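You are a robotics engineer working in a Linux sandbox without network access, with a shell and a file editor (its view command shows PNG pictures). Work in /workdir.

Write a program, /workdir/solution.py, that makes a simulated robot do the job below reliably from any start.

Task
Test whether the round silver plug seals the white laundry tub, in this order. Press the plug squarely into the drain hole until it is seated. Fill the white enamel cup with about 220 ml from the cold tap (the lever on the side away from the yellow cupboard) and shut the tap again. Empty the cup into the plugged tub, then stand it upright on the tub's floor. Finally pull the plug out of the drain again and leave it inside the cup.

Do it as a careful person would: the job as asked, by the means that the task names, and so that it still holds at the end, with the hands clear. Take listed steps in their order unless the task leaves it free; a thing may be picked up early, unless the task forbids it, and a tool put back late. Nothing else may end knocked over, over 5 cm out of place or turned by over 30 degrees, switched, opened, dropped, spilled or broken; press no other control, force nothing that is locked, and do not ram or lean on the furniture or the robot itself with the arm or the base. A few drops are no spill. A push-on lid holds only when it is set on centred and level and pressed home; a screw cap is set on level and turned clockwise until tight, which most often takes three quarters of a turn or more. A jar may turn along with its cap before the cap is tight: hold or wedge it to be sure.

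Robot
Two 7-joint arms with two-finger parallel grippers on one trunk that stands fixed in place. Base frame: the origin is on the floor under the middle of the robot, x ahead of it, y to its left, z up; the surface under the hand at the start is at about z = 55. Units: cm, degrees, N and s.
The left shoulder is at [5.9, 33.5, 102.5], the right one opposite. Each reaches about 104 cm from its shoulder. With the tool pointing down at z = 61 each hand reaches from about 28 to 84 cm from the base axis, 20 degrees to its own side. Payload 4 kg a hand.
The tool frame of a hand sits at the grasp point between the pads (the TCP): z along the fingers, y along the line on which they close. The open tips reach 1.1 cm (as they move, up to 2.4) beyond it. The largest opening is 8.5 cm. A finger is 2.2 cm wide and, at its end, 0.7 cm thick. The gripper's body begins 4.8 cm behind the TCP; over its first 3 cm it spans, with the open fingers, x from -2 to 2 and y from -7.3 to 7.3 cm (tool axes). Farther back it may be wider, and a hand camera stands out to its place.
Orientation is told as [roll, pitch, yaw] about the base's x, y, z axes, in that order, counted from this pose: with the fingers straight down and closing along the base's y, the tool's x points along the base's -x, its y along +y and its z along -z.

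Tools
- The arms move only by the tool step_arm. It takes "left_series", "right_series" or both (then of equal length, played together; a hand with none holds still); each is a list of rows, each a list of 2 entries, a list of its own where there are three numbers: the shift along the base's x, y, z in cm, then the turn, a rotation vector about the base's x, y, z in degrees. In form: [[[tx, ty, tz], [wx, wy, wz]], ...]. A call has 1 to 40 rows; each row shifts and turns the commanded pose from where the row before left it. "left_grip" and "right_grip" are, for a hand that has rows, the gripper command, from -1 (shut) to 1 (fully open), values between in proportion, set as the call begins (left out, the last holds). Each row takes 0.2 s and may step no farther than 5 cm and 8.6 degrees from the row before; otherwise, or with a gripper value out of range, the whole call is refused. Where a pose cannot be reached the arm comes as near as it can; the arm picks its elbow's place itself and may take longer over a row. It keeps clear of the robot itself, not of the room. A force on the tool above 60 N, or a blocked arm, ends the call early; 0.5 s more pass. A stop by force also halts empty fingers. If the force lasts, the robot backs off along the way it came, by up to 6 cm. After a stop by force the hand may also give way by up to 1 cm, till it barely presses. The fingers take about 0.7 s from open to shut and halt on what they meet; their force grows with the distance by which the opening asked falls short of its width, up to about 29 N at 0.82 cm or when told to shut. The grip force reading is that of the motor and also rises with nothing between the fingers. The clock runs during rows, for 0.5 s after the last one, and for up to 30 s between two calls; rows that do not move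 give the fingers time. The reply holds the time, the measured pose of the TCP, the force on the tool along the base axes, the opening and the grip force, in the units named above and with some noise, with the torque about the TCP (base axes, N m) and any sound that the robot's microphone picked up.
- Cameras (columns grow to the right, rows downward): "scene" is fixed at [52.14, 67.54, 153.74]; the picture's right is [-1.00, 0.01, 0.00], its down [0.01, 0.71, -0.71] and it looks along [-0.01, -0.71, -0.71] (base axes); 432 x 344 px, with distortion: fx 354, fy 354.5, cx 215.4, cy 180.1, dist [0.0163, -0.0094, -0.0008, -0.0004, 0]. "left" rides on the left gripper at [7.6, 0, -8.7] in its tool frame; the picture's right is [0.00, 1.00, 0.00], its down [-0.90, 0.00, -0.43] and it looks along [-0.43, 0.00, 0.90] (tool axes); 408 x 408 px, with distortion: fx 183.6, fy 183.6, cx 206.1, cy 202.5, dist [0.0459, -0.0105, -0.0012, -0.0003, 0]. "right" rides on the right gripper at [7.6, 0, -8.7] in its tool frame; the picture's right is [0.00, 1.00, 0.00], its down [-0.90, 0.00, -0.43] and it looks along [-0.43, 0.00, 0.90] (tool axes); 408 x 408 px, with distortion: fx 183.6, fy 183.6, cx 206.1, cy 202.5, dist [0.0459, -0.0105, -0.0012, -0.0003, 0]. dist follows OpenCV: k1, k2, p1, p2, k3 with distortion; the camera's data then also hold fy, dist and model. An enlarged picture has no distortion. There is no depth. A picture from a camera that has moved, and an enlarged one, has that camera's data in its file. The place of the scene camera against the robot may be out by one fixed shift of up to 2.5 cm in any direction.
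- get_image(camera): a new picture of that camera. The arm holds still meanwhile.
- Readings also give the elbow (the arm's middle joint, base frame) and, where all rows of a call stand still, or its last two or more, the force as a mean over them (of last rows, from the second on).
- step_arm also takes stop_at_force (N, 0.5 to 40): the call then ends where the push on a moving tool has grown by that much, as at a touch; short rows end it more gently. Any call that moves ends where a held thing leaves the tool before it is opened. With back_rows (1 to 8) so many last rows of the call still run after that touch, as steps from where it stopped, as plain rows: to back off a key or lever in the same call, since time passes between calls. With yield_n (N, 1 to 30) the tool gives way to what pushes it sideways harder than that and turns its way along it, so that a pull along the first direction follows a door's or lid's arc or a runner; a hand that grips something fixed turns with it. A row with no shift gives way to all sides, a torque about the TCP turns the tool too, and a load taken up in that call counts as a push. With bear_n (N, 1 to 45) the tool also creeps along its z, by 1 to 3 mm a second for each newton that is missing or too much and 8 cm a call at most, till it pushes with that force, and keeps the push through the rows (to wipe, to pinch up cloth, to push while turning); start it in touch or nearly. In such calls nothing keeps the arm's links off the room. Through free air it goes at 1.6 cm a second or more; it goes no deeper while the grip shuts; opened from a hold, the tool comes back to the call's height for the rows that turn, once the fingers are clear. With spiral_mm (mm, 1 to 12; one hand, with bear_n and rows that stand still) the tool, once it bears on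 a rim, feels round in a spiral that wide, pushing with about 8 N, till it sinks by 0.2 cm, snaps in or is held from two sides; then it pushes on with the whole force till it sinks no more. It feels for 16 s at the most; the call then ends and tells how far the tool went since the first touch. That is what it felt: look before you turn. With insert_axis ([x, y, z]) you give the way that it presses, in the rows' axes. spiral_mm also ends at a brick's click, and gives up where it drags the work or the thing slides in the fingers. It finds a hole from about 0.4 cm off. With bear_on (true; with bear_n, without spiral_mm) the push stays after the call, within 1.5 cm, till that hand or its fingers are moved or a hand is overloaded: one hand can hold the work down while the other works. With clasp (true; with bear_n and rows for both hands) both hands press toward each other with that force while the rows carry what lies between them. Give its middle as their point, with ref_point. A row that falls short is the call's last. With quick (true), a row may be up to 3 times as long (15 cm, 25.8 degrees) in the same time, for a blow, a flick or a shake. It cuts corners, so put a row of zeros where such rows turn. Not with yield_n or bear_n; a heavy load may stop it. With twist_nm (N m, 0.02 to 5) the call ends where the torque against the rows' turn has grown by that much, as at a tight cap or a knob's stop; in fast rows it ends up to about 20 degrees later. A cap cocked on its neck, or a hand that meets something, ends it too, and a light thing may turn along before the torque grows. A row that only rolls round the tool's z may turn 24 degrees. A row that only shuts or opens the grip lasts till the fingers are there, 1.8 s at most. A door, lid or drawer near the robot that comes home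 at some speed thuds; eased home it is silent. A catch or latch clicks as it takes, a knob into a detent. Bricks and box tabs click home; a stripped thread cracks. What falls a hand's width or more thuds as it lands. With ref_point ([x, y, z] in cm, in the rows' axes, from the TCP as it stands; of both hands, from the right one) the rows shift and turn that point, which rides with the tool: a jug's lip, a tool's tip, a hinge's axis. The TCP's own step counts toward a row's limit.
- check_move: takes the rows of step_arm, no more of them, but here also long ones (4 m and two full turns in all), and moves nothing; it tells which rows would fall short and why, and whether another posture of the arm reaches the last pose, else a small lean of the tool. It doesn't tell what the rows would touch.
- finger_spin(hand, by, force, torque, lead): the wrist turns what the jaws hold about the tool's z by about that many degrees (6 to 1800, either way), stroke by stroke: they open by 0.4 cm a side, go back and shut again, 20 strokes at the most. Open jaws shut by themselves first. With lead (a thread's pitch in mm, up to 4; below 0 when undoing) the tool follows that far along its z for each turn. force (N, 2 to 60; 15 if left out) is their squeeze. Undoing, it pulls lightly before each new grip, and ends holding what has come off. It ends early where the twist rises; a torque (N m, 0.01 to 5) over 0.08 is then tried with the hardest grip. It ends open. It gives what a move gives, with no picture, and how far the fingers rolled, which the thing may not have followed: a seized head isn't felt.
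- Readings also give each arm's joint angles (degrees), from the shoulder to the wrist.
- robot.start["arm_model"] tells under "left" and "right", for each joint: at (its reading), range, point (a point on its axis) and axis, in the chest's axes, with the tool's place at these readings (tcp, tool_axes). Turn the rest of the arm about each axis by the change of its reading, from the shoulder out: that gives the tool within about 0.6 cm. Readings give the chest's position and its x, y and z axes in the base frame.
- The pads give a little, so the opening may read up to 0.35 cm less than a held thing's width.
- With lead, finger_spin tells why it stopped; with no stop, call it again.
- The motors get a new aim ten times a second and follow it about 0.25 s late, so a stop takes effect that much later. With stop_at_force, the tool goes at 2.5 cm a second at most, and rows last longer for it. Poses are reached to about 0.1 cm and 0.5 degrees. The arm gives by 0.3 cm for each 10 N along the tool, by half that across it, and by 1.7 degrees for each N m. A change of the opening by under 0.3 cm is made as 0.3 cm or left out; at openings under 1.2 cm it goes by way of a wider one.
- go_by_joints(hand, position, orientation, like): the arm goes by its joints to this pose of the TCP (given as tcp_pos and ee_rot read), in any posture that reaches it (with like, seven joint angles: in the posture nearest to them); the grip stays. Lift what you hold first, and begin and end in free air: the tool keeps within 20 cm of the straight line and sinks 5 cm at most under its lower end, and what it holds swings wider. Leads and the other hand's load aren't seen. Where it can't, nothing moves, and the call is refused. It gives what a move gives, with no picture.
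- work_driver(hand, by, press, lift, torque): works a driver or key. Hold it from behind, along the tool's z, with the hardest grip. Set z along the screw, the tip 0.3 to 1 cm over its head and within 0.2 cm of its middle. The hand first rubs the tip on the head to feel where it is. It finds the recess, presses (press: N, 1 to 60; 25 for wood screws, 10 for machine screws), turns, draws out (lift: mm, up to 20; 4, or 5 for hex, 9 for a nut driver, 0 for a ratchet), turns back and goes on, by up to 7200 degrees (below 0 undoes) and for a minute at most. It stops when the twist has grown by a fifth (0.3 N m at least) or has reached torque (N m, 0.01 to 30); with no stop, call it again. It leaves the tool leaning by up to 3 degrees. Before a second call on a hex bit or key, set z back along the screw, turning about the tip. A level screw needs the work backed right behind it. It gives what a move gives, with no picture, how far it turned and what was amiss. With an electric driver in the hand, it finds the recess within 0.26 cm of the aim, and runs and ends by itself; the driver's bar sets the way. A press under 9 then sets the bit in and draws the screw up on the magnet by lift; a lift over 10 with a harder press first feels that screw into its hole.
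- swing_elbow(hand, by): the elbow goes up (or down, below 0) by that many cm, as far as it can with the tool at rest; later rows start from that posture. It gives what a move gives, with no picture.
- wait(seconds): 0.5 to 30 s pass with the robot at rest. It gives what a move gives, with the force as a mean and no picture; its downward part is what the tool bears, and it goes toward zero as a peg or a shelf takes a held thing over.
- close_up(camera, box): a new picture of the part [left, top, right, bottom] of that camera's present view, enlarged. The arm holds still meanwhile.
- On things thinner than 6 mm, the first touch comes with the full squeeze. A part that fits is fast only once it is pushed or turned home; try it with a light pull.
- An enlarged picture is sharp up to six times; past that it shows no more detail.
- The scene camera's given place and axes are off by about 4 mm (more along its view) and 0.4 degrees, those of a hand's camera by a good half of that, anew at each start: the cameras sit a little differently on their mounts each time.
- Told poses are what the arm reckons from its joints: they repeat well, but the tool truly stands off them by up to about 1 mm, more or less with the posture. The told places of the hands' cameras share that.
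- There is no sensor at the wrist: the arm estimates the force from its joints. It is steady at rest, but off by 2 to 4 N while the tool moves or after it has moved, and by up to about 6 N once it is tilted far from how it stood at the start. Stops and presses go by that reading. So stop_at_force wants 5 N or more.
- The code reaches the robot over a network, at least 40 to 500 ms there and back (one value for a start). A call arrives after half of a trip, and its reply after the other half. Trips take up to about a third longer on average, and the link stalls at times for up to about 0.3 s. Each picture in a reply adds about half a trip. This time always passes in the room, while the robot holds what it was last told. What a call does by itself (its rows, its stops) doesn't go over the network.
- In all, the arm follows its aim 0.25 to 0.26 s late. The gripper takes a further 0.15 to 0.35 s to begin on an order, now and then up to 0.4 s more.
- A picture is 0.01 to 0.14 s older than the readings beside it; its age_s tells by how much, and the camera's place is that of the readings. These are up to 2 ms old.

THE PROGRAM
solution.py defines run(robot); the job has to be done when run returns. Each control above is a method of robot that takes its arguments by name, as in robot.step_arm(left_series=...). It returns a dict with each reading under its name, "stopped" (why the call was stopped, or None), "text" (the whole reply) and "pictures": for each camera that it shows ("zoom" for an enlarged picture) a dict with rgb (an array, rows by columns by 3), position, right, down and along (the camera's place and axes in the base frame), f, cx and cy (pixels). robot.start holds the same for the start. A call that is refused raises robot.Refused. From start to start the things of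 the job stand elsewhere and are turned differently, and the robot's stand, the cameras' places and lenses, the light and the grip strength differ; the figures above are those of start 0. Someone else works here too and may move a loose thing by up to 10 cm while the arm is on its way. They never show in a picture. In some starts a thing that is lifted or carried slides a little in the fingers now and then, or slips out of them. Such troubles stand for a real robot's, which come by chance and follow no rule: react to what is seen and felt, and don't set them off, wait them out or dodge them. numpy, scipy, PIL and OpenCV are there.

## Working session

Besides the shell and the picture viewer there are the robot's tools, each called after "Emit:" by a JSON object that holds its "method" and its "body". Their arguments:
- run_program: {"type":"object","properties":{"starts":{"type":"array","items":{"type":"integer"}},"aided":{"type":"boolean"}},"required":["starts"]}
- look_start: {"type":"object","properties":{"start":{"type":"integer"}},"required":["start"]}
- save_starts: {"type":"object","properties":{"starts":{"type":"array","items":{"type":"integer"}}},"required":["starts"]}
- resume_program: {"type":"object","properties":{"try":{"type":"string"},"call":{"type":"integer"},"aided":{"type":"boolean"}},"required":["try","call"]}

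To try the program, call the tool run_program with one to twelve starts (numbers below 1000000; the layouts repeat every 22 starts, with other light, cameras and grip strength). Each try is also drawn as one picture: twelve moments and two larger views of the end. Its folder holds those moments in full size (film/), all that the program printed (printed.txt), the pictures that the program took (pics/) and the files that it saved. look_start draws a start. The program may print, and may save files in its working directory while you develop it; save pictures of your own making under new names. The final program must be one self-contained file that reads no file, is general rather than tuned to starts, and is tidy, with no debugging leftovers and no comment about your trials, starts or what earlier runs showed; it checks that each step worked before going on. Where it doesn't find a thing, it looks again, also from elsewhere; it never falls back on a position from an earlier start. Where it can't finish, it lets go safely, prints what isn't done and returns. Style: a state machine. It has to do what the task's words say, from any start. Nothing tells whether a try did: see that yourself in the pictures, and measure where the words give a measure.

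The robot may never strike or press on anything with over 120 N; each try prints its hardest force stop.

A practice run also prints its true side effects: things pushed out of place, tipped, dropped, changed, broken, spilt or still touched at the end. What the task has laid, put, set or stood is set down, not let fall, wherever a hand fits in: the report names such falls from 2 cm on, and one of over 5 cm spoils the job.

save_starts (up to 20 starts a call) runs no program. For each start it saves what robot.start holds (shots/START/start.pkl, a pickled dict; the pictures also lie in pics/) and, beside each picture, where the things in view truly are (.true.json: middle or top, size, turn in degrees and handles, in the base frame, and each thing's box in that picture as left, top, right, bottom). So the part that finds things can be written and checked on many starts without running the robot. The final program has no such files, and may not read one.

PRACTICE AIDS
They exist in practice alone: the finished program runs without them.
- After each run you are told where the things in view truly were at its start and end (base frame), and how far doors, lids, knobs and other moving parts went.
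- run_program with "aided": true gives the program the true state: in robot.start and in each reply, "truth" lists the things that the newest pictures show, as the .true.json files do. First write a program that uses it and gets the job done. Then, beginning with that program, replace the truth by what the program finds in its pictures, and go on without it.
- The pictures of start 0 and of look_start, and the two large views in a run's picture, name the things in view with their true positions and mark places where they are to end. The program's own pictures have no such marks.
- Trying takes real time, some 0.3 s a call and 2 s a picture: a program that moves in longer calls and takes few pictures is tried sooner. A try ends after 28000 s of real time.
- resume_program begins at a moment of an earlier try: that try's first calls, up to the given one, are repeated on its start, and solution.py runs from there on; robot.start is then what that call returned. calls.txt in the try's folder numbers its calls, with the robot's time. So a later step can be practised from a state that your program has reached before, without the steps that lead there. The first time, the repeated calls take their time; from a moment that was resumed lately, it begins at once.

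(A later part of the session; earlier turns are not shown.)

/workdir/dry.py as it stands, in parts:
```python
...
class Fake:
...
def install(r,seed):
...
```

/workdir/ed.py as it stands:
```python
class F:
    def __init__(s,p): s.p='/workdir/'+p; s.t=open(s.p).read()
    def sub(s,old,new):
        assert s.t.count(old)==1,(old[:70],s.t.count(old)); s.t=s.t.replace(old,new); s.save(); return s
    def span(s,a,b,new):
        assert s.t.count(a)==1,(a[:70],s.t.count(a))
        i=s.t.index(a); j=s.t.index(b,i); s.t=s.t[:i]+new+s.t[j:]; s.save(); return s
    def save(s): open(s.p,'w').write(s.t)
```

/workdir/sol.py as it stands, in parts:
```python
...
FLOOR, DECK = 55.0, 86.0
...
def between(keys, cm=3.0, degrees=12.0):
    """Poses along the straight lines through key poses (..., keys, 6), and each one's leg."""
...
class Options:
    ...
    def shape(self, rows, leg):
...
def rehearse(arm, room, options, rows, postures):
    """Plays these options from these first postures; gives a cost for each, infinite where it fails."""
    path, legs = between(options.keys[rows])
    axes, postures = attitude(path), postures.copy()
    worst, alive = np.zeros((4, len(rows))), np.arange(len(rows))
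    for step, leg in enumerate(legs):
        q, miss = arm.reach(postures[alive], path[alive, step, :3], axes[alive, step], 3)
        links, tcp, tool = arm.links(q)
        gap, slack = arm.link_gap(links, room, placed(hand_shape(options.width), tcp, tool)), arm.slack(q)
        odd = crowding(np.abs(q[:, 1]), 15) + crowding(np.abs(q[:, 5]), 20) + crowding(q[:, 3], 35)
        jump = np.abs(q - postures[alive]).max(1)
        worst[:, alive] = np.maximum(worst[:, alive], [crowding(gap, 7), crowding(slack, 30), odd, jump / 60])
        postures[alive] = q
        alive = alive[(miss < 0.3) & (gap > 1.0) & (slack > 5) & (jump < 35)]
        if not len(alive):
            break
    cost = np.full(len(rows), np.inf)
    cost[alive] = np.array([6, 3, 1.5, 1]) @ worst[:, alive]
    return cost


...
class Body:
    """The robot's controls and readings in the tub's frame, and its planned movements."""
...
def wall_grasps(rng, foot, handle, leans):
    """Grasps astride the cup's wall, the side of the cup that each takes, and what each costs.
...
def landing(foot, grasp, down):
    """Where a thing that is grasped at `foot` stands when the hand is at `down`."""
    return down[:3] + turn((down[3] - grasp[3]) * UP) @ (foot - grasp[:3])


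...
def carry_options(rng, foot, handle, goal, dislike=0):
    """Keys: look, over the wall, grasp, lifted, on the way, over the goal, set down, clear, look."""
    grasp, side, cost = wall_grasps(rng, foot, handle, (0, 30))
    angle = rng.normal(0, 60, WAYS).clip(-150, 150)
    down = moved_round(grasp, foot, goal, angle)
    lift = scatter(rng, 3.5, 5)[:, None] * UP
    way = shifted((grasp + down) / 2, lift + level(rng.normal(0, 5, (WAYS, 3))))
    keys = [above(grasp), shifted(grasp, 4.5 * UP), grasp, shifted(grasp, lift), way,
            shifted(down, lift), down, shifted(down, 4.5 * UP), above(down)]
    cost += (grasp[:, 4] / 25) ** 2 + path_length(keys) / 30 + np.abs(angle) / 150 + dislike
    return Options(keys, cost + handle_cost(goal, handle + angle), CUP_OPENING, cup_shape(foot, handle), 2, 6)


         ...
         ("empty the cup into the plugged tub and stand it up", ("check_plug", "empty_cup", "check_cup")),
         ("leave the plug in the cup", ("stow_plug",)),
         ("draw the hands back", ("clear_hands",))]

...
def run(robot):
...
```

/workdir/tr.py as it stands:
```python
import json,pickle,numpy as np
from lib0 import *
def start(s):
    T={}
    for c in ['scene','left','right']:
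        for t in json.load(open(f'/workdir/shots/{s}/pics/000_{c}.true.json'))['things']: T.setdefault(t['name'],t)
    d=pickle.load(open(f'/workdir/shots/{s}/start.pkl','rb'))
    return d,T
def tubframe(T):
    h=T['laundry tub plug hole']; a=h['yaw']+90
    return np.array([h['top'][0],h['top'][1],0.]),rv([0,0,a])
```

View /workdir/runs/042_start150/film.png

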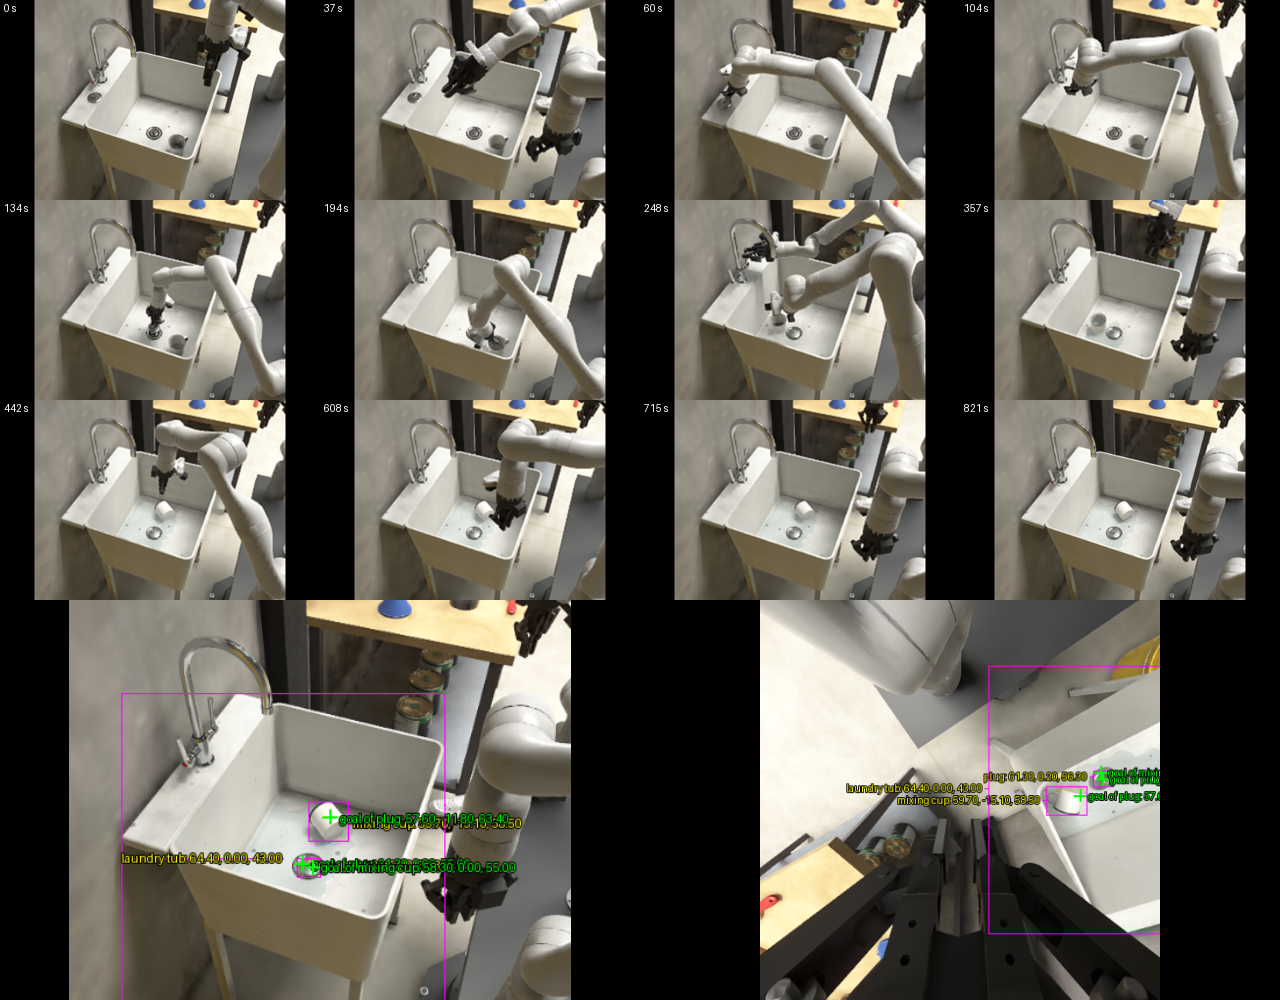

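```bash
cd /workdir && ls runs | cut -d_ -f1 | sort | uniq -c | tr '\n' ' '; echo; grep -l "held thing left" runs/*/printed.txt runs/*/log.txt 2>/dev/null | cut -d/ -f2 | sort -u | grep -v -E "^0(30|32|3[3-9]|4)" | while read r; do echo "$r: $(grep -h 'held thing left' runs/$r/printed.txt | head -3 | tr '\n' '|')"; done
```

```text
      1 003       1 004       1 005       1 006       1 007       1 008       1 009       1 010       1 011       1 012       1 013       1 014       1 015       1 016       1 017       1 018       4 019      12 020      12 021      12 022       1 023       1 024      12 025       1 026       1 027       1 028      12 029      12 030      12 031      12 032       1 033       1 034       1 035       1 036       1 037       1 038       1 039       1 040       1 041       1 042       1 043 
004_start3: move t 15.5 [79.45, 12.93, 93.88] [0.1, -25.1, -10.2] F [-0.3, 1.0, -1.8] T [-0.45, -0.21, 0.02] w 0.0 21.6 q [13.1, 51.0, -8.1, 52.6, 11.7, 52.1, 168.1] el [37.9, 26.09, 128.99] stopped stopped in row 3 (left hand): the held thing left the tool; the commanded pose is now the measured one|
020_start0: Setback in empty_cup: the left hand did not get through: stopped in row 9 (left hand): the held thing left the tool; the commanded pose is now the measured one.|Setback in stow_plug: the right hand did not get through: stopped in row 9 (right hand): the held thing left the tool; the commanded pose is now the measured one.|
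020_start9: Setback in place_plug: the left hand did not get through: stopped in row 6 (left hand): the held thing left the tool; the commanded pose is now the measured one.|
021_start6: Setback in place_plug: the left hand did not get through: stopped in row 8 (left hand): the held thing left the tool; the commanded pose is now the measured one.|
022_start21: Setback in stow_plug: the left hand did not get through: stopped in row 6 (left hand): the held thing left the tool; the commanded pose is now the measured one.|
025_start111: Setback in stow_plug: the right hand did not get through: stopped in row 11 (right hand): the held thing left the tool; the commanded pose is now the measured one.|
029_start123: Setback in stow_plug: the left hand did not get through: stopped in row 8 (left hand): the held thing left the tool; the commanded pose is now the measured one.|
031_start140: Setback in place_plug: the left hand did not get through: stopped in row 9 (left hand): the held thing left the tool; the commanded pose is now the measured one.|
```

```bash
cd /workdir && python3 - <<'E'
from ed import F
f=F('src/e_job.py')
f.sub('''         ("leave the plug in the cup", ("stow_plug",)),
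         ("draw the hands back", ("clear_hands",))]''','''         ("leave the plug in the cup, with the hands clear", ("stow_plug", "clear_hands"))]''')
E
python3 build.py && python3 - <<'E'
import ast,re,collections
src=open('/workdir/sol.py').read(); t=ast.parse(src)
words=collections.Counter(re.findall(r'[A-Za-z_]\w*',src))
names=set()
for n in ast.walk(t):
    if isinstance(n,(ast.FunctionDef,ast.ClassDef)): names.add(n.name)
    if isinstance(n,ast.Name) and isinstance(n.ctx,ast.Store): names.add(n.id)
    if isinstance(n,ast.Attribute) and isinstance(n.ctx,ast.Store): names.add(n.attr)
    if isinstance(n,ast.alias): names.add(n.asname or n.name)
print('once:',[n for n in names if words[n]<2])
for f in ast.walk(t):
    if isinstance(f,ast.FunctionDef):
        st={n.id for n in ast.walk(f) if isinstance(n,ast.Name) and isinstance(n.ctx,ast.Store)}|{a.arg for a in f.args.args}
        ld={n.id for n in ast.walk(f) if isinstance(n,ast.Name) and isinstance(n.ctx,ast.Load)}
        u=st-ld-{'_','self'}
        if u: print(f.name,u)
print([l for l in src.splitlines() if len(l)>120])
print(re.findall(r'.*\b(?:open\(|truth|pickle|trial|debug|earlier run|start \d)\b.*',src))
E
python3 dry.py 3 1 12 13; cp sol.py solution.py; cp sol.py solution_v4.py; md5sum solution.py
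```

```text
once: ['run']
rehearse {'leg'}
carry_options {'side'}
[]
[]
12 cpu 22 t 378 {'MOVE cup [-17.2  -6.5  55. ]': 1} {} Done: the plug lies in the cup, which st
13 cpu 23 t 342 {'MOVE cup [ 8.5 -8.4 55. ]': 1} {} Done: the plug lies in the cup, which st
faf93817c6a94f123f589d2a81964312  solution.py
```

```bash
cd /workdir && python3 - <<'E'
from ed import F
F('src/b_plan.py').sub('''    path, legs = between(options.keys[rows])
''','''    path = between(options.keys[rows])[0]
''').sub('''    for step, leg in enumerate(legs):
        q, miss''','''    for step in range(path.shape[1]):
        q, miss''')
F('src/c_moves.py').sub('''    grasp, side, cost = wall_grasps(rng, foot, handle, (0, 30))''','''    grasp, _, cost = wall_grasps(rng, foot, handle, (0, 30))''')
E
python3 build.py && python3 dry.py 3 1 12 14 && cp sol.py solution.py && cp sol.py solution_v4.py && md5sum solution.py
```

```text
12 cpu 23 t 378 {'MOVE cup [-17.2  -6.5  55. ]': 1} {} Done: the plug lies in the cup, which st
14 cpu 21 t 382 {'MOVE cup [-11.3  -3.4  55. ]': 1} {} Done: the plug lies in the cup, which st
e42c45dd7bf5ab62ebe55bc0b56de8b1  solution.py
```

Emit:
{"method": "run_program", "body": {"starts": [200,201,202,203,204,205,206,207,208,209,210,211], "aided": false}}

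```text
start 200: the program ran to its end; ended at 431 s after 192 calls; force stops 0; side effects: none; picture: runs/044_start200/film.png
truly, at the start (base frame, cm): plug middle [70.1, 35.1, 87.3], turned -165.0 degrees; laundry tub plug hole top [64.6, 0.9, 55.0], turned -45.0 degrees; mixing cup middle [63.5, 9.5, 59.0], turned 30.0 degrees; laundry tub middle [66.8, 3.1, 43.0], turned -45.0 degrees; laundry tub inside top [62.4, -1.2, 55.0], turned -45.0 degrees; tap spout middle [78.3, 14.6, 113.0], turned to 0.0 degrees (shut 0.0, open 60.0)
truly, at the end (base frame, cm): plug middle [60.8, 13.2, 56.7], turned -172.0 degrees; laundry tub plug hole top [64.6, 0.9, 55.0], turned -45.0 degrees; mixing cup middle [61.7, 14.3, 59.0], turned 50.0 degrees; laundry tub middle [66.8, 3.1, 43.0], turned -45.0 degrees; laundry tub inside top [62.4, -1.2, 55.0], turned -45.0 degrees
truly, parts that move: tap spout turns from 0 (shut) to 60 (open) degrees: 0 at the start, 0 to 0 on the way, 0 at the end; hot tap turns from 0 (shut) to 85 (open) degrees: 0 at the start, 0 to 0 on the way, 0 at the end; cold tap turns from 0 (shut) to 85 (open) degrees: -0 at the start, -0 to 10.3 on the way, 0.2 at the end
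The cup holds about 221 ml.
Done: the plug lies in the cup, which stands upright in the tub.

start 201: the program ran to its end; ended at 518 s after 212 calls; force stops 0; side effects: none; picture: runs/044_start201/film.png
truly, at the start (base frame, cm): plug middle [80.2, 12.9, 87.3], turned -152.0 degrees; laundry tub plug hole top [56.3, -5.0, 55.0], turned -90.0 degrees; mixing cup middle [68.0, -5.5, 59.0], turned -77.0 degrees; laundry tub middle [59.5, -5.0, 43.0], turned -90.0 degrees; laundry tub inside top [53.3, -5.0, 55.0], turned -90.0 degrees; tap spout middle [75.7, -5.0, 113.0], turned to 0.0 degrees (shut 0.0, open 60.0)
truly, at the end (base frame, cm): plug middle [60.9, -16.0, 56.7], turned -165.0 degrees; laundry tub plug hole top [56.3, -5.0, 55.0], turned -90.0 degrees; mixing cup middle [61.5, -17.4, 59.0], turned -69.0 degrees; laundry tub middle [59.5, -5.0, 43.0], turned -90.0 degrees; laundry tub inside top [53.3, -5.0, 55.0], turned -90.0 degrees
truly, parts that move: tap spout turns from 0 (shut) to 60 (open) degrees: 0 at the start, 0 to 0 on the way, 0 at the end; cold tap turns from 0 (shut) to 85 (open) degrees: -0 at the start, -0 to 7.8 on the way, 0 at the end; hot tap turns from 0 (shut) to 85 (open) degrees: 0 at the start, 0 to 0 on the way, 0 at the end
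Setback in place_cup: the fingers missed the cup.
The cup holds about 223 ml.
Done: the plug lies in the cup, which stands upright in the tub.

start 202: the program ran to its end; ended at 468 s after 202 calls; force stops 0; side effects: none; picture: runs/044_start202/film.png
truly, at the start (base frame, cm): plug middle [70.7, 23.3, 87.3], turned 75.0 degrees; laundry tub plug hole top [64.6, -6.2, 55.0], turned -45.0 degrees; mixing cup middle [74.1, -14.2, 59.0], turned -84.0 degrees; laundry tub middle [66.8, -3.9, 43.0], turned -45.0 degrees; laundry tub inside top [62.4, -8.3, 55.0], turned -45.0 degrees
truly, at the end (base frame, cm): plug middle [59.4, -20.5, 56.7], turned 69.0 degrees; laundry tub plug hole top [64.6, -6.2, 55.0], turned -45.0 degrees; mixing cup middle [59.1, -22.0, 59.0], turned -101.0 degrees; laundry tub middle [66.8, -3.9, 43.0], turned -45.0 degrees; laundry tub inside top [62.4, -8.3, 55.0], turned -45.0 degrees
truly, parts that move: tap spout turns from 0 (shut) to 60 (open) degrees: 0 at the start, 0 to 0 on the way, 0 at the end; hot tap turns from 0 (shut) to 85 (open) degrees: 0 at the start, 0 to 0 on the way, 0 at the end; cold tap turns from 0 (shut) to 85 (open) degrees: -0 at the start, -0 to 8.1 on the way, 0.1 at the end
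The cup holds about 223 ml.
Setback in stow_plug: the fingers missed the plug.
Done: the plug lies in the cup, which stands upright in the tub.

start 203: the program ran to its end; ended at 457 s after 192 calls; force stops 0; side effects: none; picture: runs/044_start203/film.png
truly, at the start (base frame, cm): plug middle [80.4, 16.3, 87.3], turned 75.0 degrees; laundry tub plug hole top [51.3, 0.0, 55.0], turned -90.0 degrees; mixing cup middle [33.3, -17.9, 59.0], turned 81.0 degrees; laundry tub middle [54.4, 0.0, 43.0], turned -90.0 degrees; laundry tub inside top [48.3, 0.0, 55.0], turned -90.0 degrees; tap spout middle [70.7, 0.0, 113.0], turned to 0.0 degrees (shut 0.0, open 60.0); cold tap middle [78.5, -6.4, 93.1], turned to -0.0 degrees (shut 0.0, open 85.0)
truly, at the end (base frame, cm): plug middle [56.5, 10.4, 56.7], turned 82.0 degrees; laundry tub plug hole top [51.3, 0.0, 55.0], turned -90.0 degrees; mixing cup middle [55.6, 11.4, 59.0], turned 128.0 degrees; laundry tub middle [54.4, 0.0, 43.0], turned -90.0 degrees; laundry tub inside top [48.3, 0.0, 55.0], turned -90.0 degrees
truly, parts that move: tap spout turns from 0 (shut) to 60 (open) degrees: 0 at the start, 0 to 0 on the way, 0 at the end; cold tap turns from 0 (shut) to 85 (open) degrees: -0 at the start, -0 to 8 on the way, 0.1 at the end; hot tap turns from 0 (shut) to 85 (open) degrees: 0 at the start, 0 to 0 on the way, 0 at the end
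The cup holds about 218 ml.
Done: the plug lies in the cup, which stands upright in the tub.

start 204: the program ran to its end; ended at 405 s after 175 calls; force stops 0; side effects: none; picture: runs/044_start204/film.png
truly, at the start (base frame, cm): plug middle [78.0, 19.0, 87.3], turned 169.0 degrees; laundry tub plug hole top [64.6, -6.2, 55.0], turned -45.0 degrees; mixing cup middle [49.5, -14.1, 59.0], turned 145.0 degrees; laundry tub middle [66.8, -3.9, 43.0], turned -45.0 degrees; laundry tub inside top [62.4, -8.3, 55.0], turned -45.0 degrees
truly, at the end (base frame, cm): plug middle [51.3, -3.9, 56.7], turned 155.0 degrees; laundry tub plug hole top [64.6, -6.2, 55.0], turned -45.0 degrees; mixing cup middle [50.8, -2.5, 59.0], turned 109.0 degrees; laundry tub middle [66.8, -3.9, 43.0], turned -45.0 degrees; laundry tub inside top [62.4, -8.3, 55.0], turned -45.0 degrees
truly, parts that move: tap spout turns from 0 (shut) to 60 (open) degrees: 0 at the start, 0 to 0 on the way, 0 at the end; hot tap turns from 0 (shut) to 85 (open) degrees: 0 at the start, 0 to 0 on the way, 0 at the end; cold tap turns from 0 (shut) to 85 (open) degrees: -0 at the start, -0 to 7.5 on the way, 0.1 at the end; bucket handle turns from 93 (shut) to -93 (open) degrees: 93 at the start, 93 to 93 on the way, 93 at the end
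The cup holds about 221 ml.
Done: the plug lies in the cup, which stands upright in the tub.

start 205: the program ran to its end; ended at 478 s after 193 calls; force stops 0; side effects: none; picture: runs/044_start205/film.png
truly, at the start (base frame, cm): plug middle [80.5, 26.3, 87.3], turned 21.0 degrees; laundry tub plug hole top [68.1, -2.6, 55.0], turned -45.0 degrees; mixing cup middle [71.1, -23.9, 59.0], turned -162.0 degrees; laundry tub middle [70.3, -0.4, 43.0], turned -45.0 degrees; laundry tub inside top [66.0, -4.7, 55.0], turned -45.0 degrees
truly, at the end (base frame, cm): plug middle [57.5, 2.2, 56.7], turned 6.0 degrees; laundry tub plug hole top [68.1, -2.6, 55.0], turned -45.0 degrees; mixing cup middle [58.8, 2.9, 59.0], turned 20.0 degrees; laundry tub middle [70.3, -0.4, 43.0], turned -45.0 degrees; laundry tub inside top [66.0, -4.7, 55.0], turned -45.0 degrees
truly, parts that move: tap spout turns from 0 (shut) to 60 (open) degrees: 0 at the start, 0 to 0 on the way, 0 at the end; cold tap turns from 0 (shut) to 85 (open) degrees: -0 at the start, -0 to 7.6 on the way, 0.1 at the end; hot tap turns from 0 (shut) to 85 (open) degrees: 0 at the start, 0 to 0 on the way, 0 at the end
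Setback in place_plug: the fingers missed the plug.
The cup holds about 221 ml.
Done: the plug lies in the cup, which stands upright in the tub.

start 206: the program ran to its end; ended at 416 s after 173 calls; force stops 0; side effects: none; picture: runs/044_start206/film.png
truly, at the start (base frame, cm): plug middle [73.5, 22.8, 87.3], turned -33.0 degrees; laundry tub plug hole top [64.6, -6.2, 55.0], turned -45.0 degrees; mixing cup middle [64.6, -16.8, 59.0], turned 39.0 degrees; laundry tub middle [66.8, -3.9, 43.0], turned -45.0 degrees; laundry tub inside top [62.4, -8.3, 55.0], turned -45.0 degrees
truly, at the end (base frame, cm): plug middle [49.3, -3.3, 56.7], turned -45.0 degrees; laundry tub plug hole top [64.6, -6.2, 55.0], turned -45.0 degrees; mixing cup middle [47.9, -3.0, 59.0], turned 170.0 degrees; laundry tub middle [66.8, -3.9, 43.0], turned -45.0 degrees; laundry tub inside top [62.4, -8.3, 55.0], turned -45.0 degrees
truly, parts that move: tap spout turns from 0 (shut) to 60 (open) degrees: 0 at the start, 0 to 0 on the way, -0 at the end; cold tap turns from 0 (shut) to 85 (open) degrees: -0 at the start, -0 to 8.4 on the way, 0 at the end; hot tap turns from 0 (shut) to 85 (open) degrees: 0 at the start, 0 to 0 on the way, 0 at the end
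The cup holds about 225 ml.
Done: the plug lies in the cup, which stands upright in the tub.

start 207: the program ran to its end; ended at 431 s after 173 calls; force stops 0; side effects: none; picture: runs/044_start207/film.png
truly, at the start (base frame, cm): plug middle [72.4, 20.1, 87.3], turned 125.0 degrees; laundry tub plug hole top [64.6, -6.2, 55.0], turned -45.0 degrees; mixing cup middle [73.3, -5.0, 59.0], turned -93.0 degrees; laundry tub middle [66.8, -3.9, 43.0], turned -45.0 degrees; laundry tub inside top [62.4, -8.3, 55.0], turned -45.0 degrees
truly, at the end (base frame, cm): plug middle [53.1, 4.5, 56.7], turned 88.0 degrees; laundry tub plug hole top [64.6, -6.2, 55.0], turned -45.0 degrees; mixing cup middle [54.2, 5.3, 59.0], turned 34.0 degrees; laundry tub middle [66.8, -3.9, 43.0], turned -45.0 degrees; laundry tub inside top [62.4, -8.3, 55.0], turned -45.0 degrees
truly, parts that move: tap spout turns from 0 (shut) to 60 (open) degrees: 0 at the start, 0 to 0 on the way, 0 at the end; cold tap turns from 0 (shut) to 85 (open) degrees: -0 at the start, -0 to 8.4 on the way, 0.1 at the end; hot tap turns from 0 (shut) to 85 (open) degrees: 0 at the start, 0 to 0 on the way, 0 at the end
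Setback in place_cup: the cup is not where it was.
The cup holds about 221 ml.
Done: the plug lies in the cup, which stands upright in the tub.

start 208: the program ran to its end; ended at 615 s after 285 calls; force stops 0; side effects: none; picture: runs/044_start208/film.png
truly, at the start (base frame, cm): plug middle [78.0, 21.0, 87.3], turned -47.0 degrees; laundry tub plug hole top [71.6, -6.2, 55.0], turned -45.0 degrees; mixing cup middle [66.3, -28.2, 59.0], turned 74.0 degrees; laundry tub middle [73.9, -3.9, 43.0], turned -45.0 degrees; laundry tub inside top [69.5, -8.3, 55.0], turned -45.0 degrees
truly, at the end (base frame, cm): plug middle [60.6, 1.0, 56.7], turned -47.0 degrees; laundry tub plug hole top [71.6, -6.2, 55.0], turned -45.0 degrees; mixing cup middle [59.5, 1.6, 59.0], turned 151.0 degrees; laundry tub middle [73.9, -3.9, 43.0], turned -45.0 degrees; laundry tub inside top [69.5, -8.3, 55.0], turned -45.0 degrees
truly, parts that move: hot tap turns from 0 (shut) to 85 (open) degrees: 0 at the start, 0 to 0 on the way, 0 at the end; tap spout turns from 0 (shut) to 60 (open) degrees: 0 at the start, 0 to 0 on the way, 0 at the end; cold tap turns from 0 (shut) to 85 (open) degrees: -0 at the start, -0 to 7.5 on the way, 0.4 at the end
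The cup holds about 216 ml.
Setback in check_plug: the plug has not stayed in the drain.
The cup holds about 216 ml.
Done: the plug lies in the cup, which stands upright in the tub.

start 209: the program ran to its end; ended at 424 s after 165 calls; force stops 0; side effects: none; picture: runs/044_start209/film.png
truly, at the start (base frame, cm): plug middle [65.9, 27.6, 87.3], turned 175.0 degrees; laundry tub plug hole top [64.6, -6.2, 55.0], turned -45.0 degrees; mixing cup middle [53.4, -21.5, 59.0], turned -47.0 degrees; laundry tub middle [66.8, -3.9, 43.0], turned -45.0 degrees; laundry tub inside top [62.4, -8.3, 55.0], turned -45.0 degrees; tap spout middle [78.3, 7.6, 113.0], turned to 0.0 degrees (shut 0.0, open 60.0); hot tap middle [79.3, 17.6, 93.1], turned to 0.0 degrees (shut 0.0, open 85.0)
truly, at the end (base frame, cm): plug middle [67.2, -18.4, 56.7], turned -163.0 degrees; laundry tub plug hole top [64.6, -6.2, 55.0], turned -45.0 degrees; mixing cup middle [68.3, -19.3, 59.0], turned -42.0 degrees; laundry tub middle [66.8, -3.9, 43.0], turned -45.0 degrees; laundry tub inside top [62.4, -8.3, 55.0], turned -45.0 degrees
truly, parts that move: tap spout turns from 0 (shut) to 60 (open) degrees: 0 at the start, 0 to 0 on the way, 0 at the end; hot tap turns from 0 (shut) to 85 (open) degrees: 0 at the start, 0 to 0 on the way, 0 at the end; cold tap turns from 0 (shut) to 85 (open) degrees: -0 at the start, -0 to 8.2 on the way, 0 at the end
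The cup holds about 221 ml.
Done: the plug lies in the cup, which stands upright in the tub.

start 210: the program ran to its end; ended at 455 s after 183 calls; force stops 0; side effects: mix cup was dropped, not set down; picture: runs/044_start210/film.png
truly, at the start (base frame, cm): plug middle [77.4, 21.8, 87.3], turned 128.0 degrees; laundry tub plug hole top [64.6, -6.2, 55.0], turned -45.0 degrees; mixing cup middle [51.9, -19.2, 59.0], turned 23.0 degrees; laundry tub middle [66.8, -3.9, 43.0], turned -45.0 degrees; laundry tub inside top [62.4, -8.3, 55.0], turned -45.0 degrees
truly, at the end (base frame, cm): plug middle [64.7, -6.1, 56.3], turned 124.0 degrees; laundry tub plug hole top [64.6, -6.2, 55.0], turned -45.0 degrees; mixing cup middle [71.0, -1.9, 59.0], turned -156.0 degrees; laundry tub middle [66.8, -3.9, 43.0], turned -45.0 degrees; laundry tub inside top [62.4, -8.3, 55.0], turned -45.0 degrees
truly, parts that move: tap spout turns from 0 (shut) to 60 (open) degrees: 0 at the start, 0 to 0 on the way, 0 at the end; hot tap turns from 0 (shut) to 85 (open) degrees: 0 at the start, 0 to 0 on the way, 0 at the end; cold tap turns from 0 (shut) to 85 (open) degrees: -0 at the start, -0 to 8.9 on the way, 0.1 at the end
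Setback in place_plug: the fingers missed the plug.
The cup holds about 225 ml.
Setback in empty_cup: the right hand did not get through: stopped in row 18 (right hand): the held thing left the tool; the commanded pose is now the measured one.
Setback in check_plug: no free way was found.
Setback in check_plug: no free way was found.
Setback in check_plug: no free way was found.
Setback in check_plug: no free way was found.
Setback in check_plug: no free way was found.
Setback in check_plug: no free way was found.
Setback in check_plug: no free way was found.
Not done: empty the cup into the plugged tub and stand it up; leave the plug in the cup, with the hands clear.

start 211: the program ran to its end; ended at 521 s after 211 calls; force stops 0; side effects: none; picture: runs/044_start211/film.png
truly, at the start (base frame, cm): plug middle [87.1, 6.9, 87.3], turned 130.0 degrees; laundry tub plug hole top [61.3, 0.0, 55.0], turned -90.0 degrees; mixing cup middle [63.2, -9.9, 59.0], turned -77.0 degrees; laundry tub middle [64.4, 0.0, 43.0], turned -90.0 degrees; laundry tub inside top [58.3, 0.0, 55.0], turned -90.0 degrees; tap spout middle [80.7, 0.0, 113.0], turned to 0.0 degrees (shut 0.0, open 60.0)
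truly, at the end (base frame, cm): plug middle [49.2, -6.5, 56.7], turned 108.0 degrees; laundry tub plug hole top [61.3, 0.0, 55.0], turned -90.0 degrees; mixing cup middle [48.5, -7.8, 59.0], turned -123.0 degrees; laundry tub middle [64.4, 0.0, 43.0], turned -90.0 degrees; laundry tub inside top [58.3, 0.0, 55.0], turned -90.0 degrees
truly, parts that move: tap spout turns from 0 (shut) to 60 (open) degrees: 0 at the start, 0 to 0 on the way, 0 at the end; cold tap turns from 0 (shut) to 85 (open) degrees: -0 at the start, -0 to 7.8 on the way, 0 at the end; hot tap turns from 0 (shut) to 85 (open) degrees: 0 at the start, 0 to 0 on the way, 0 at the end
The cup holds about 221 ml.
Done: the plug lies in the cup, which stands upright in the tub.
```

View /workdir/runs/044_start210/film.png

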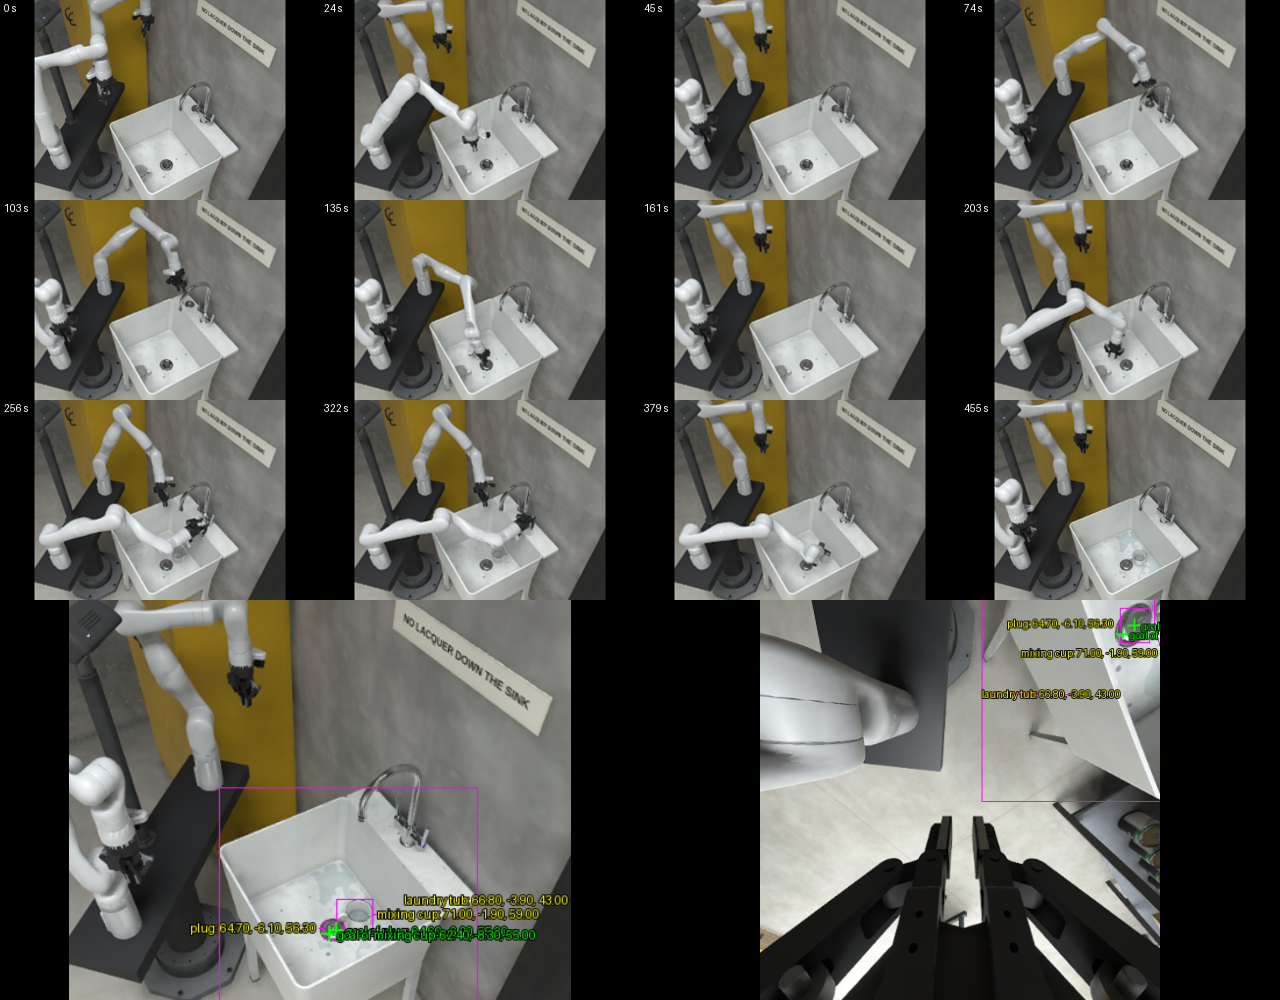

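```bash
cd /workdir && tail -50 runs/044_start210/calls.txt | cut -c1-220; ls runs/044_start210/ runs/044_start210/pics | tr '\n' ' '; cat last.py
```

```text
134 349.1 s go_by_joints
135 350.8 s go_by_joints
136 352.6 s go_by_joints
137 352.9 s close_up
138 359.3 s go_by_joints
139 361.7 s go_by_joints
140 363.9 s go_by_joints
141 365.8 s step_arm
142 369.1 s go_by_joints
143 372.5 s go_by_joints
144 375.8 s go_by_joints
145 379.1 s go_by_joints
146 379.6 s close_up
147 384.6 s step_arm
148 386.5 s step_arm
149 388.6 s step_arm
150 392.8 s step_arm
151 394.8 s step_arm
152 399.3 s step_arm
153 401.6 s step_arm
154 404.1 s go_by_joints
155 406.6 s go_by_joints
156 407.0 s close_up
157 407.7 s close_up
158 413.0 s go_by_joints
159 413.4 s close_up
160 414.1 s close_up
161 420.2 s go_by_joints
162 420.5 s close_up
163 421.3 s close_up
164 424.4 s go_by_joints
165 426.5 s go_by_joints
166 426.8 s close_up
167 427.6 s close_up
168 431.2 s go_by_joints
169 431.5 s close_up
170 432.3 s close_up
171 435.2 s go_by_joints
172 437.3 s go_by_joints
173 437.7 s close_up
174 438.4 s close_up
175 442.2 s go_by_joints
176 445.1 s go_by_joints
177 445.4 s close_up
178 446.1 s close_up
179 446.7 s close_up
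180 447.2 s close_up
181 450.2 s go_by_joints
182 452.7 s go_by_joints
183 455.2 s go_by_joints
runs/044_start210/: calls.txt film film.png pics printed.txt solution.py  runs/044_start210/pics: 000_left.json 000_left.png 000_right.json 000_right.png 000_scene.json 000_scene.png 008_zoom.json 008_zoom.png 010_zoom.json 010_zoom.png 011_zoom.json 011_zoom.png 014_zoom.json 014_zoom.png 015_zoom.json 015_zoom.png 019_zoom.json 019_zoom.png 020_zoom.json 020_zoom.png 033_zoom.json 033_zoom.png 046_zoom.json 046_zoom.png 047_zoom.json 047_zoom.png 054_zoom.json 054_zoom.png 065_zoom.json 065_zoom.png 078_zoom.json 078_zoom.png 091_zoom.json 091_zoom.png 105_zoom.json 105_zoom.png 110_zoom.json 110_zoom.png 123_zoom.json 123_zoom.png 136_zoom.json 136_zoom.png 138_zoom.json 138_zoom.png 142_zoom.json 142_zoom.png 145_zoom.json 145_zoom.png 147_zoom.json 147_zoom.png 150_zoom.json 150_zoom.png 152_zoom.json 152_zoom.png 154_zoom.json 154_zoom.png 156_zoom.json 156_zoom.png 160_zoom.json 160_zoom.png 162_zoom.json 162_zoom.png 172_zoom.json 172_zoom.png 183_zoom.json 183_zoom.png 194_zoom.json 194_zoom.png 195_zoom.json 195_zoom.png 197_zoom.json 197_zoom.png 198_zoom.json 198_zoom.png 200_zoom.json 200_zoom.png 202_zoom.json 202_zoom.png 205_zoom.json 205_zoom.png 206_zoom.json 206_zoom.png 208_zoom.json 208_zoom.png 209_zoom.json 209_zoom.png 212_zoom.json 212_zoom.png 213_zoom.json 213_zoom.png 217_zoom.json 217_zoom.png 218_zoom.json 218_zoom.png 219_zoom.json 219_zoom.png 220_zoom.json 220_zoom.png import sys,glob,cv2,numpy as np
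run,a,b=sys.argv[1],int(sys.argv[2]),int(sys.argv[3]) if len(sys.argv)>3 else None
ims=[]
for f in sorted(glob.glob('runs/%s/pics/*_zoom.png'%run))[a:b]:
    im=cv2.resize(cv2.imread(f),(300,300),interpolation=cv2.INTER_AREA); cv2.putText(im,f[-12:-9],(5,20),0,.7,(0,255,0),2); ims.append(im)
while len(ims)%5: ims.append(ims[0]*0)
cv2.imwrite('v/a.png',np.vstack([np.hstack(ims[i:i+5]) for i in range(0,len(ims),5)]))
```

```bash
cd /workdir && python3 last.py 044_start210 -20 && head -5 runs/044_start210/calls.txt && ls runs/044_start210/film && cat runs/044_start210/printed.txt
```

```text
1 7.5 s go_by_joints
2 10.8 s go_by_joints
3 13.1 s step_arm
4 15.6 s go_by_joints
5 18.0 s go_by_joints
00_0s.png
01_24s.png
02_45s.png
03_74s.png
04_103s.png
05_135s.png
06_161s.png
07_203s.png
08_256s.png
09_322s.png
10_379s.png
11_455s.png
Setback in place_plug: the fingers missed the plug.
The cup holds about 225 ml.
Setback in empty_cup: the right hand did not get through: stopped in row 18 (right hand): the held thing left the tool; the commanded pose is now the measured one.
Setback in check_plug: no free way was found.
Setback in check_plug: no free way was found.
Setback in check_plug: no free way was found.
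Setback in check_plug: no free way was found.
Setback in check_plug: no free way was found.
Setback in check_plug: no free way was found.
Setback in check_plug: no free way was found.
Not done: empty the cup into the plugged tub and stand it up; leave the plug in the cup, with the hands clear.
```

View /workdir/v/a.png

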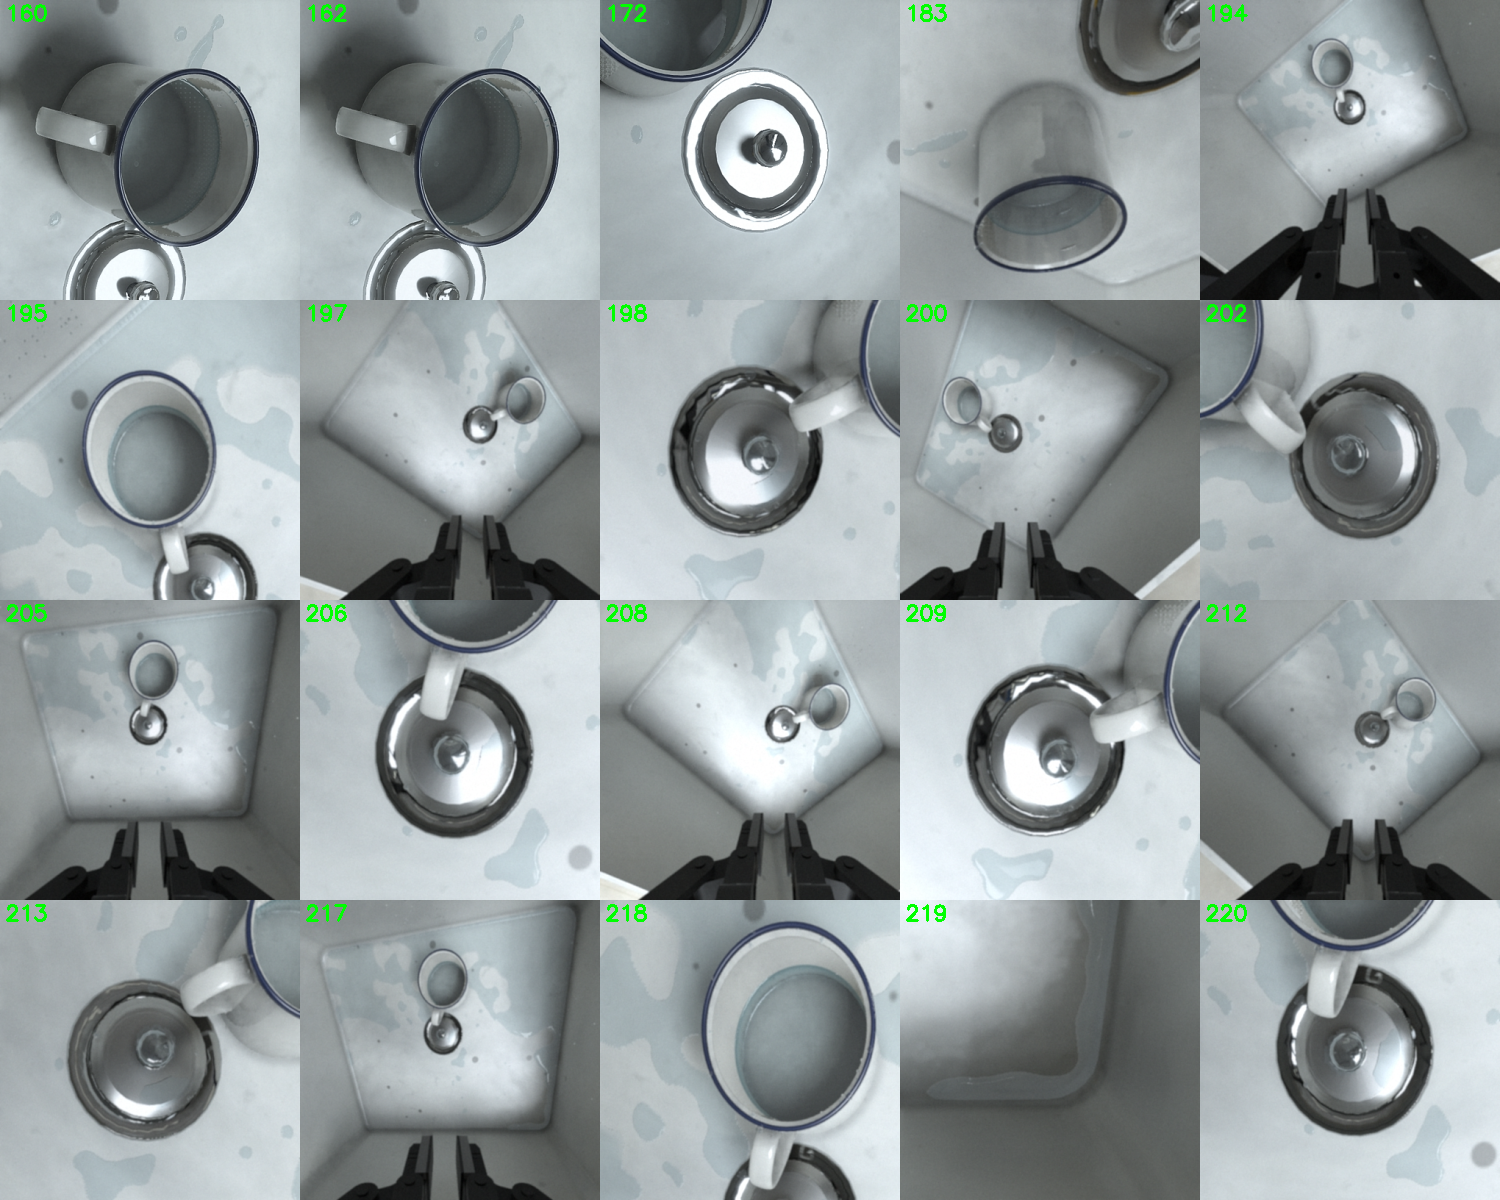

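```bash
cd /workdir && python3 - <<'E'
import glob,cv2,numpy as np
fs=sorted(glob.glob('runs/044_start208/pics/*_zoom.png'))
print(len(fs))
ims=[]
for f in fs[8:]:
    im=cv2.resize(cv2.imread(f),(190,190),interpolation=cv2.INTER_AREA); cv2.putText(im,f[-12:-9],(5,20),0,.6,(0,255,0),2); ims.append(im)
while len(ims)%8: ims.append(ims[0]*0)
cv2.imwrite('v/a.png',np.vstack([np.hstack(ims[i:i+8]) for i in range(0,len(ims),8)]))
E
cat > g7.py <<'E'
import dry,sys
from dry import *
_e=Body.engage
def engage(self,o,*a,**k):
    name=sys._getframe(1).f_code.co_name
    h,keys=_e(self,o,*a,**k)
    if name=='empty_cup':
        p=landing(self.robot.pos['cup'],keys[2],keys[4])
        print('ready foot',p-[0,0,FLOOR],'tipped tcp z %.1f'%(keys[5,2]-FLOOR),h,end=' ',file=sys.stderr)
    return h,keys
Body.engage=engage
for n in map(int,sys.argv[2:]):
    r=Fake(n,int(sys.argv[1]),0); install(r,int(sys.argv[1]))
    with contextlib.redirect_stdout(io.StringIO()): sol.run(r)
    print(n,r.frame.origin,round(r.frame.angle),file=sys.stderr)
E
(python3 g7.py 1 0 1 2 3 4 5 6 7 8 9 10 2> d1.txt & python3 g7.py 1 11 12 13 14 15 16 17 18 19 20 21 2> d2.txt; wait); cat d1.txt d2.txt
```

```text
50
ready foot [ 9.1 11.7  6.1] tipped tcp z 13.9 left 0 [51.2 -0.1  0. ] 1
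ready foot [ 0.5  5.1 24.6] tipped tcp z 32.3 right 1 [64.8 -6.2  0. ] 45
ready foot [ 5.7 11.8 13. ] tipped tcp z 20.7 right 2 [64.6  0.6  0. ] 45
ready foot [-11.7 -13.8   6.3] tipped tcp z 14.1 left 3 [56.1 -5.   0. ] 0
ready foot [-3.6 13.1 17.5] tipped tcp z 25.2 right 4 [64.6 -6.2  0. ] 45
ready foot [ 10.2 -12.7   3.9] tipped tcp z 11.5 right 5 [51.2 -0.   0. ] 0
ready foot [ 8.5  2.3 24.4] tipped tcp z 32.2 right 6 [64.8 -6.6  0. ] 45
ready foot [ -0.  -15.4  18.1] tipped tcp z 25.9 right 7 [67.9 -2.9  0. ] 45
ready foot [ 0.9 15.1  5.6] tipped tcp z 13.4 right 8 [64.5 -6.4  0. ] 46
ready foot [-5.   2.1 22.9] tipped tcp z 30.7 right 9 [64.7 -6.   0. ] 45
ready foot [ -7.1 -14.    6.8] tipped tcp z 14.6 right 10 [71.3 -6.1  0. ] 45
ready foot [-3.4 13.1 17.5] tipped tcp z 25.2 right 11 [64.5 -6.1  0. ] 44
ready foot [-3.6 13.  17.5] tipped tcp z 25.2 right 12 [64.5 -6.2  0. ] 45
ready foot [  6.  -12.3  12.9] tipped tcp z 20.5 left 13 [61.4 -0.2  0. ] 0
ready foot [ 8.1  9.2 13.8] tipped tcp z 21.5 right 14 [64.5 -6.3  0. ] 45
ready foot [ -5.  -14.4   7.3] tipped tcp z 15.1 right 15 [64.3 -6.4  0. ] 45
ready foot [  1.6 -13.2   8.3] tipped tcp z 16.1 right 16 [64.4 -6.   0. ] 45
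ready foot [ 6.3  9.7 19. ] tipped tcp z 26.7 right 17 [64.8 -6.6  0. ] 45
ready foot [ -1.3 -13.3   8. ] tipped tcp z 15.7 left 18 [61.5  0.2  0. ] 0
ready foot [ 9.9 -7.9 14.5] tipped tcp z 22.3 right 19 [64.4 -6.1  0. ] 45
ready foot [ 7.8 -4.8  9.6] tipped tcp z 17.2 right 20 [56.6 -5.1  0. ] 0
ready foot [ 8.3 -8.8 20.6] tipped tcp z 28.4 left 21 [55.3 41.6  0. ] 89
```

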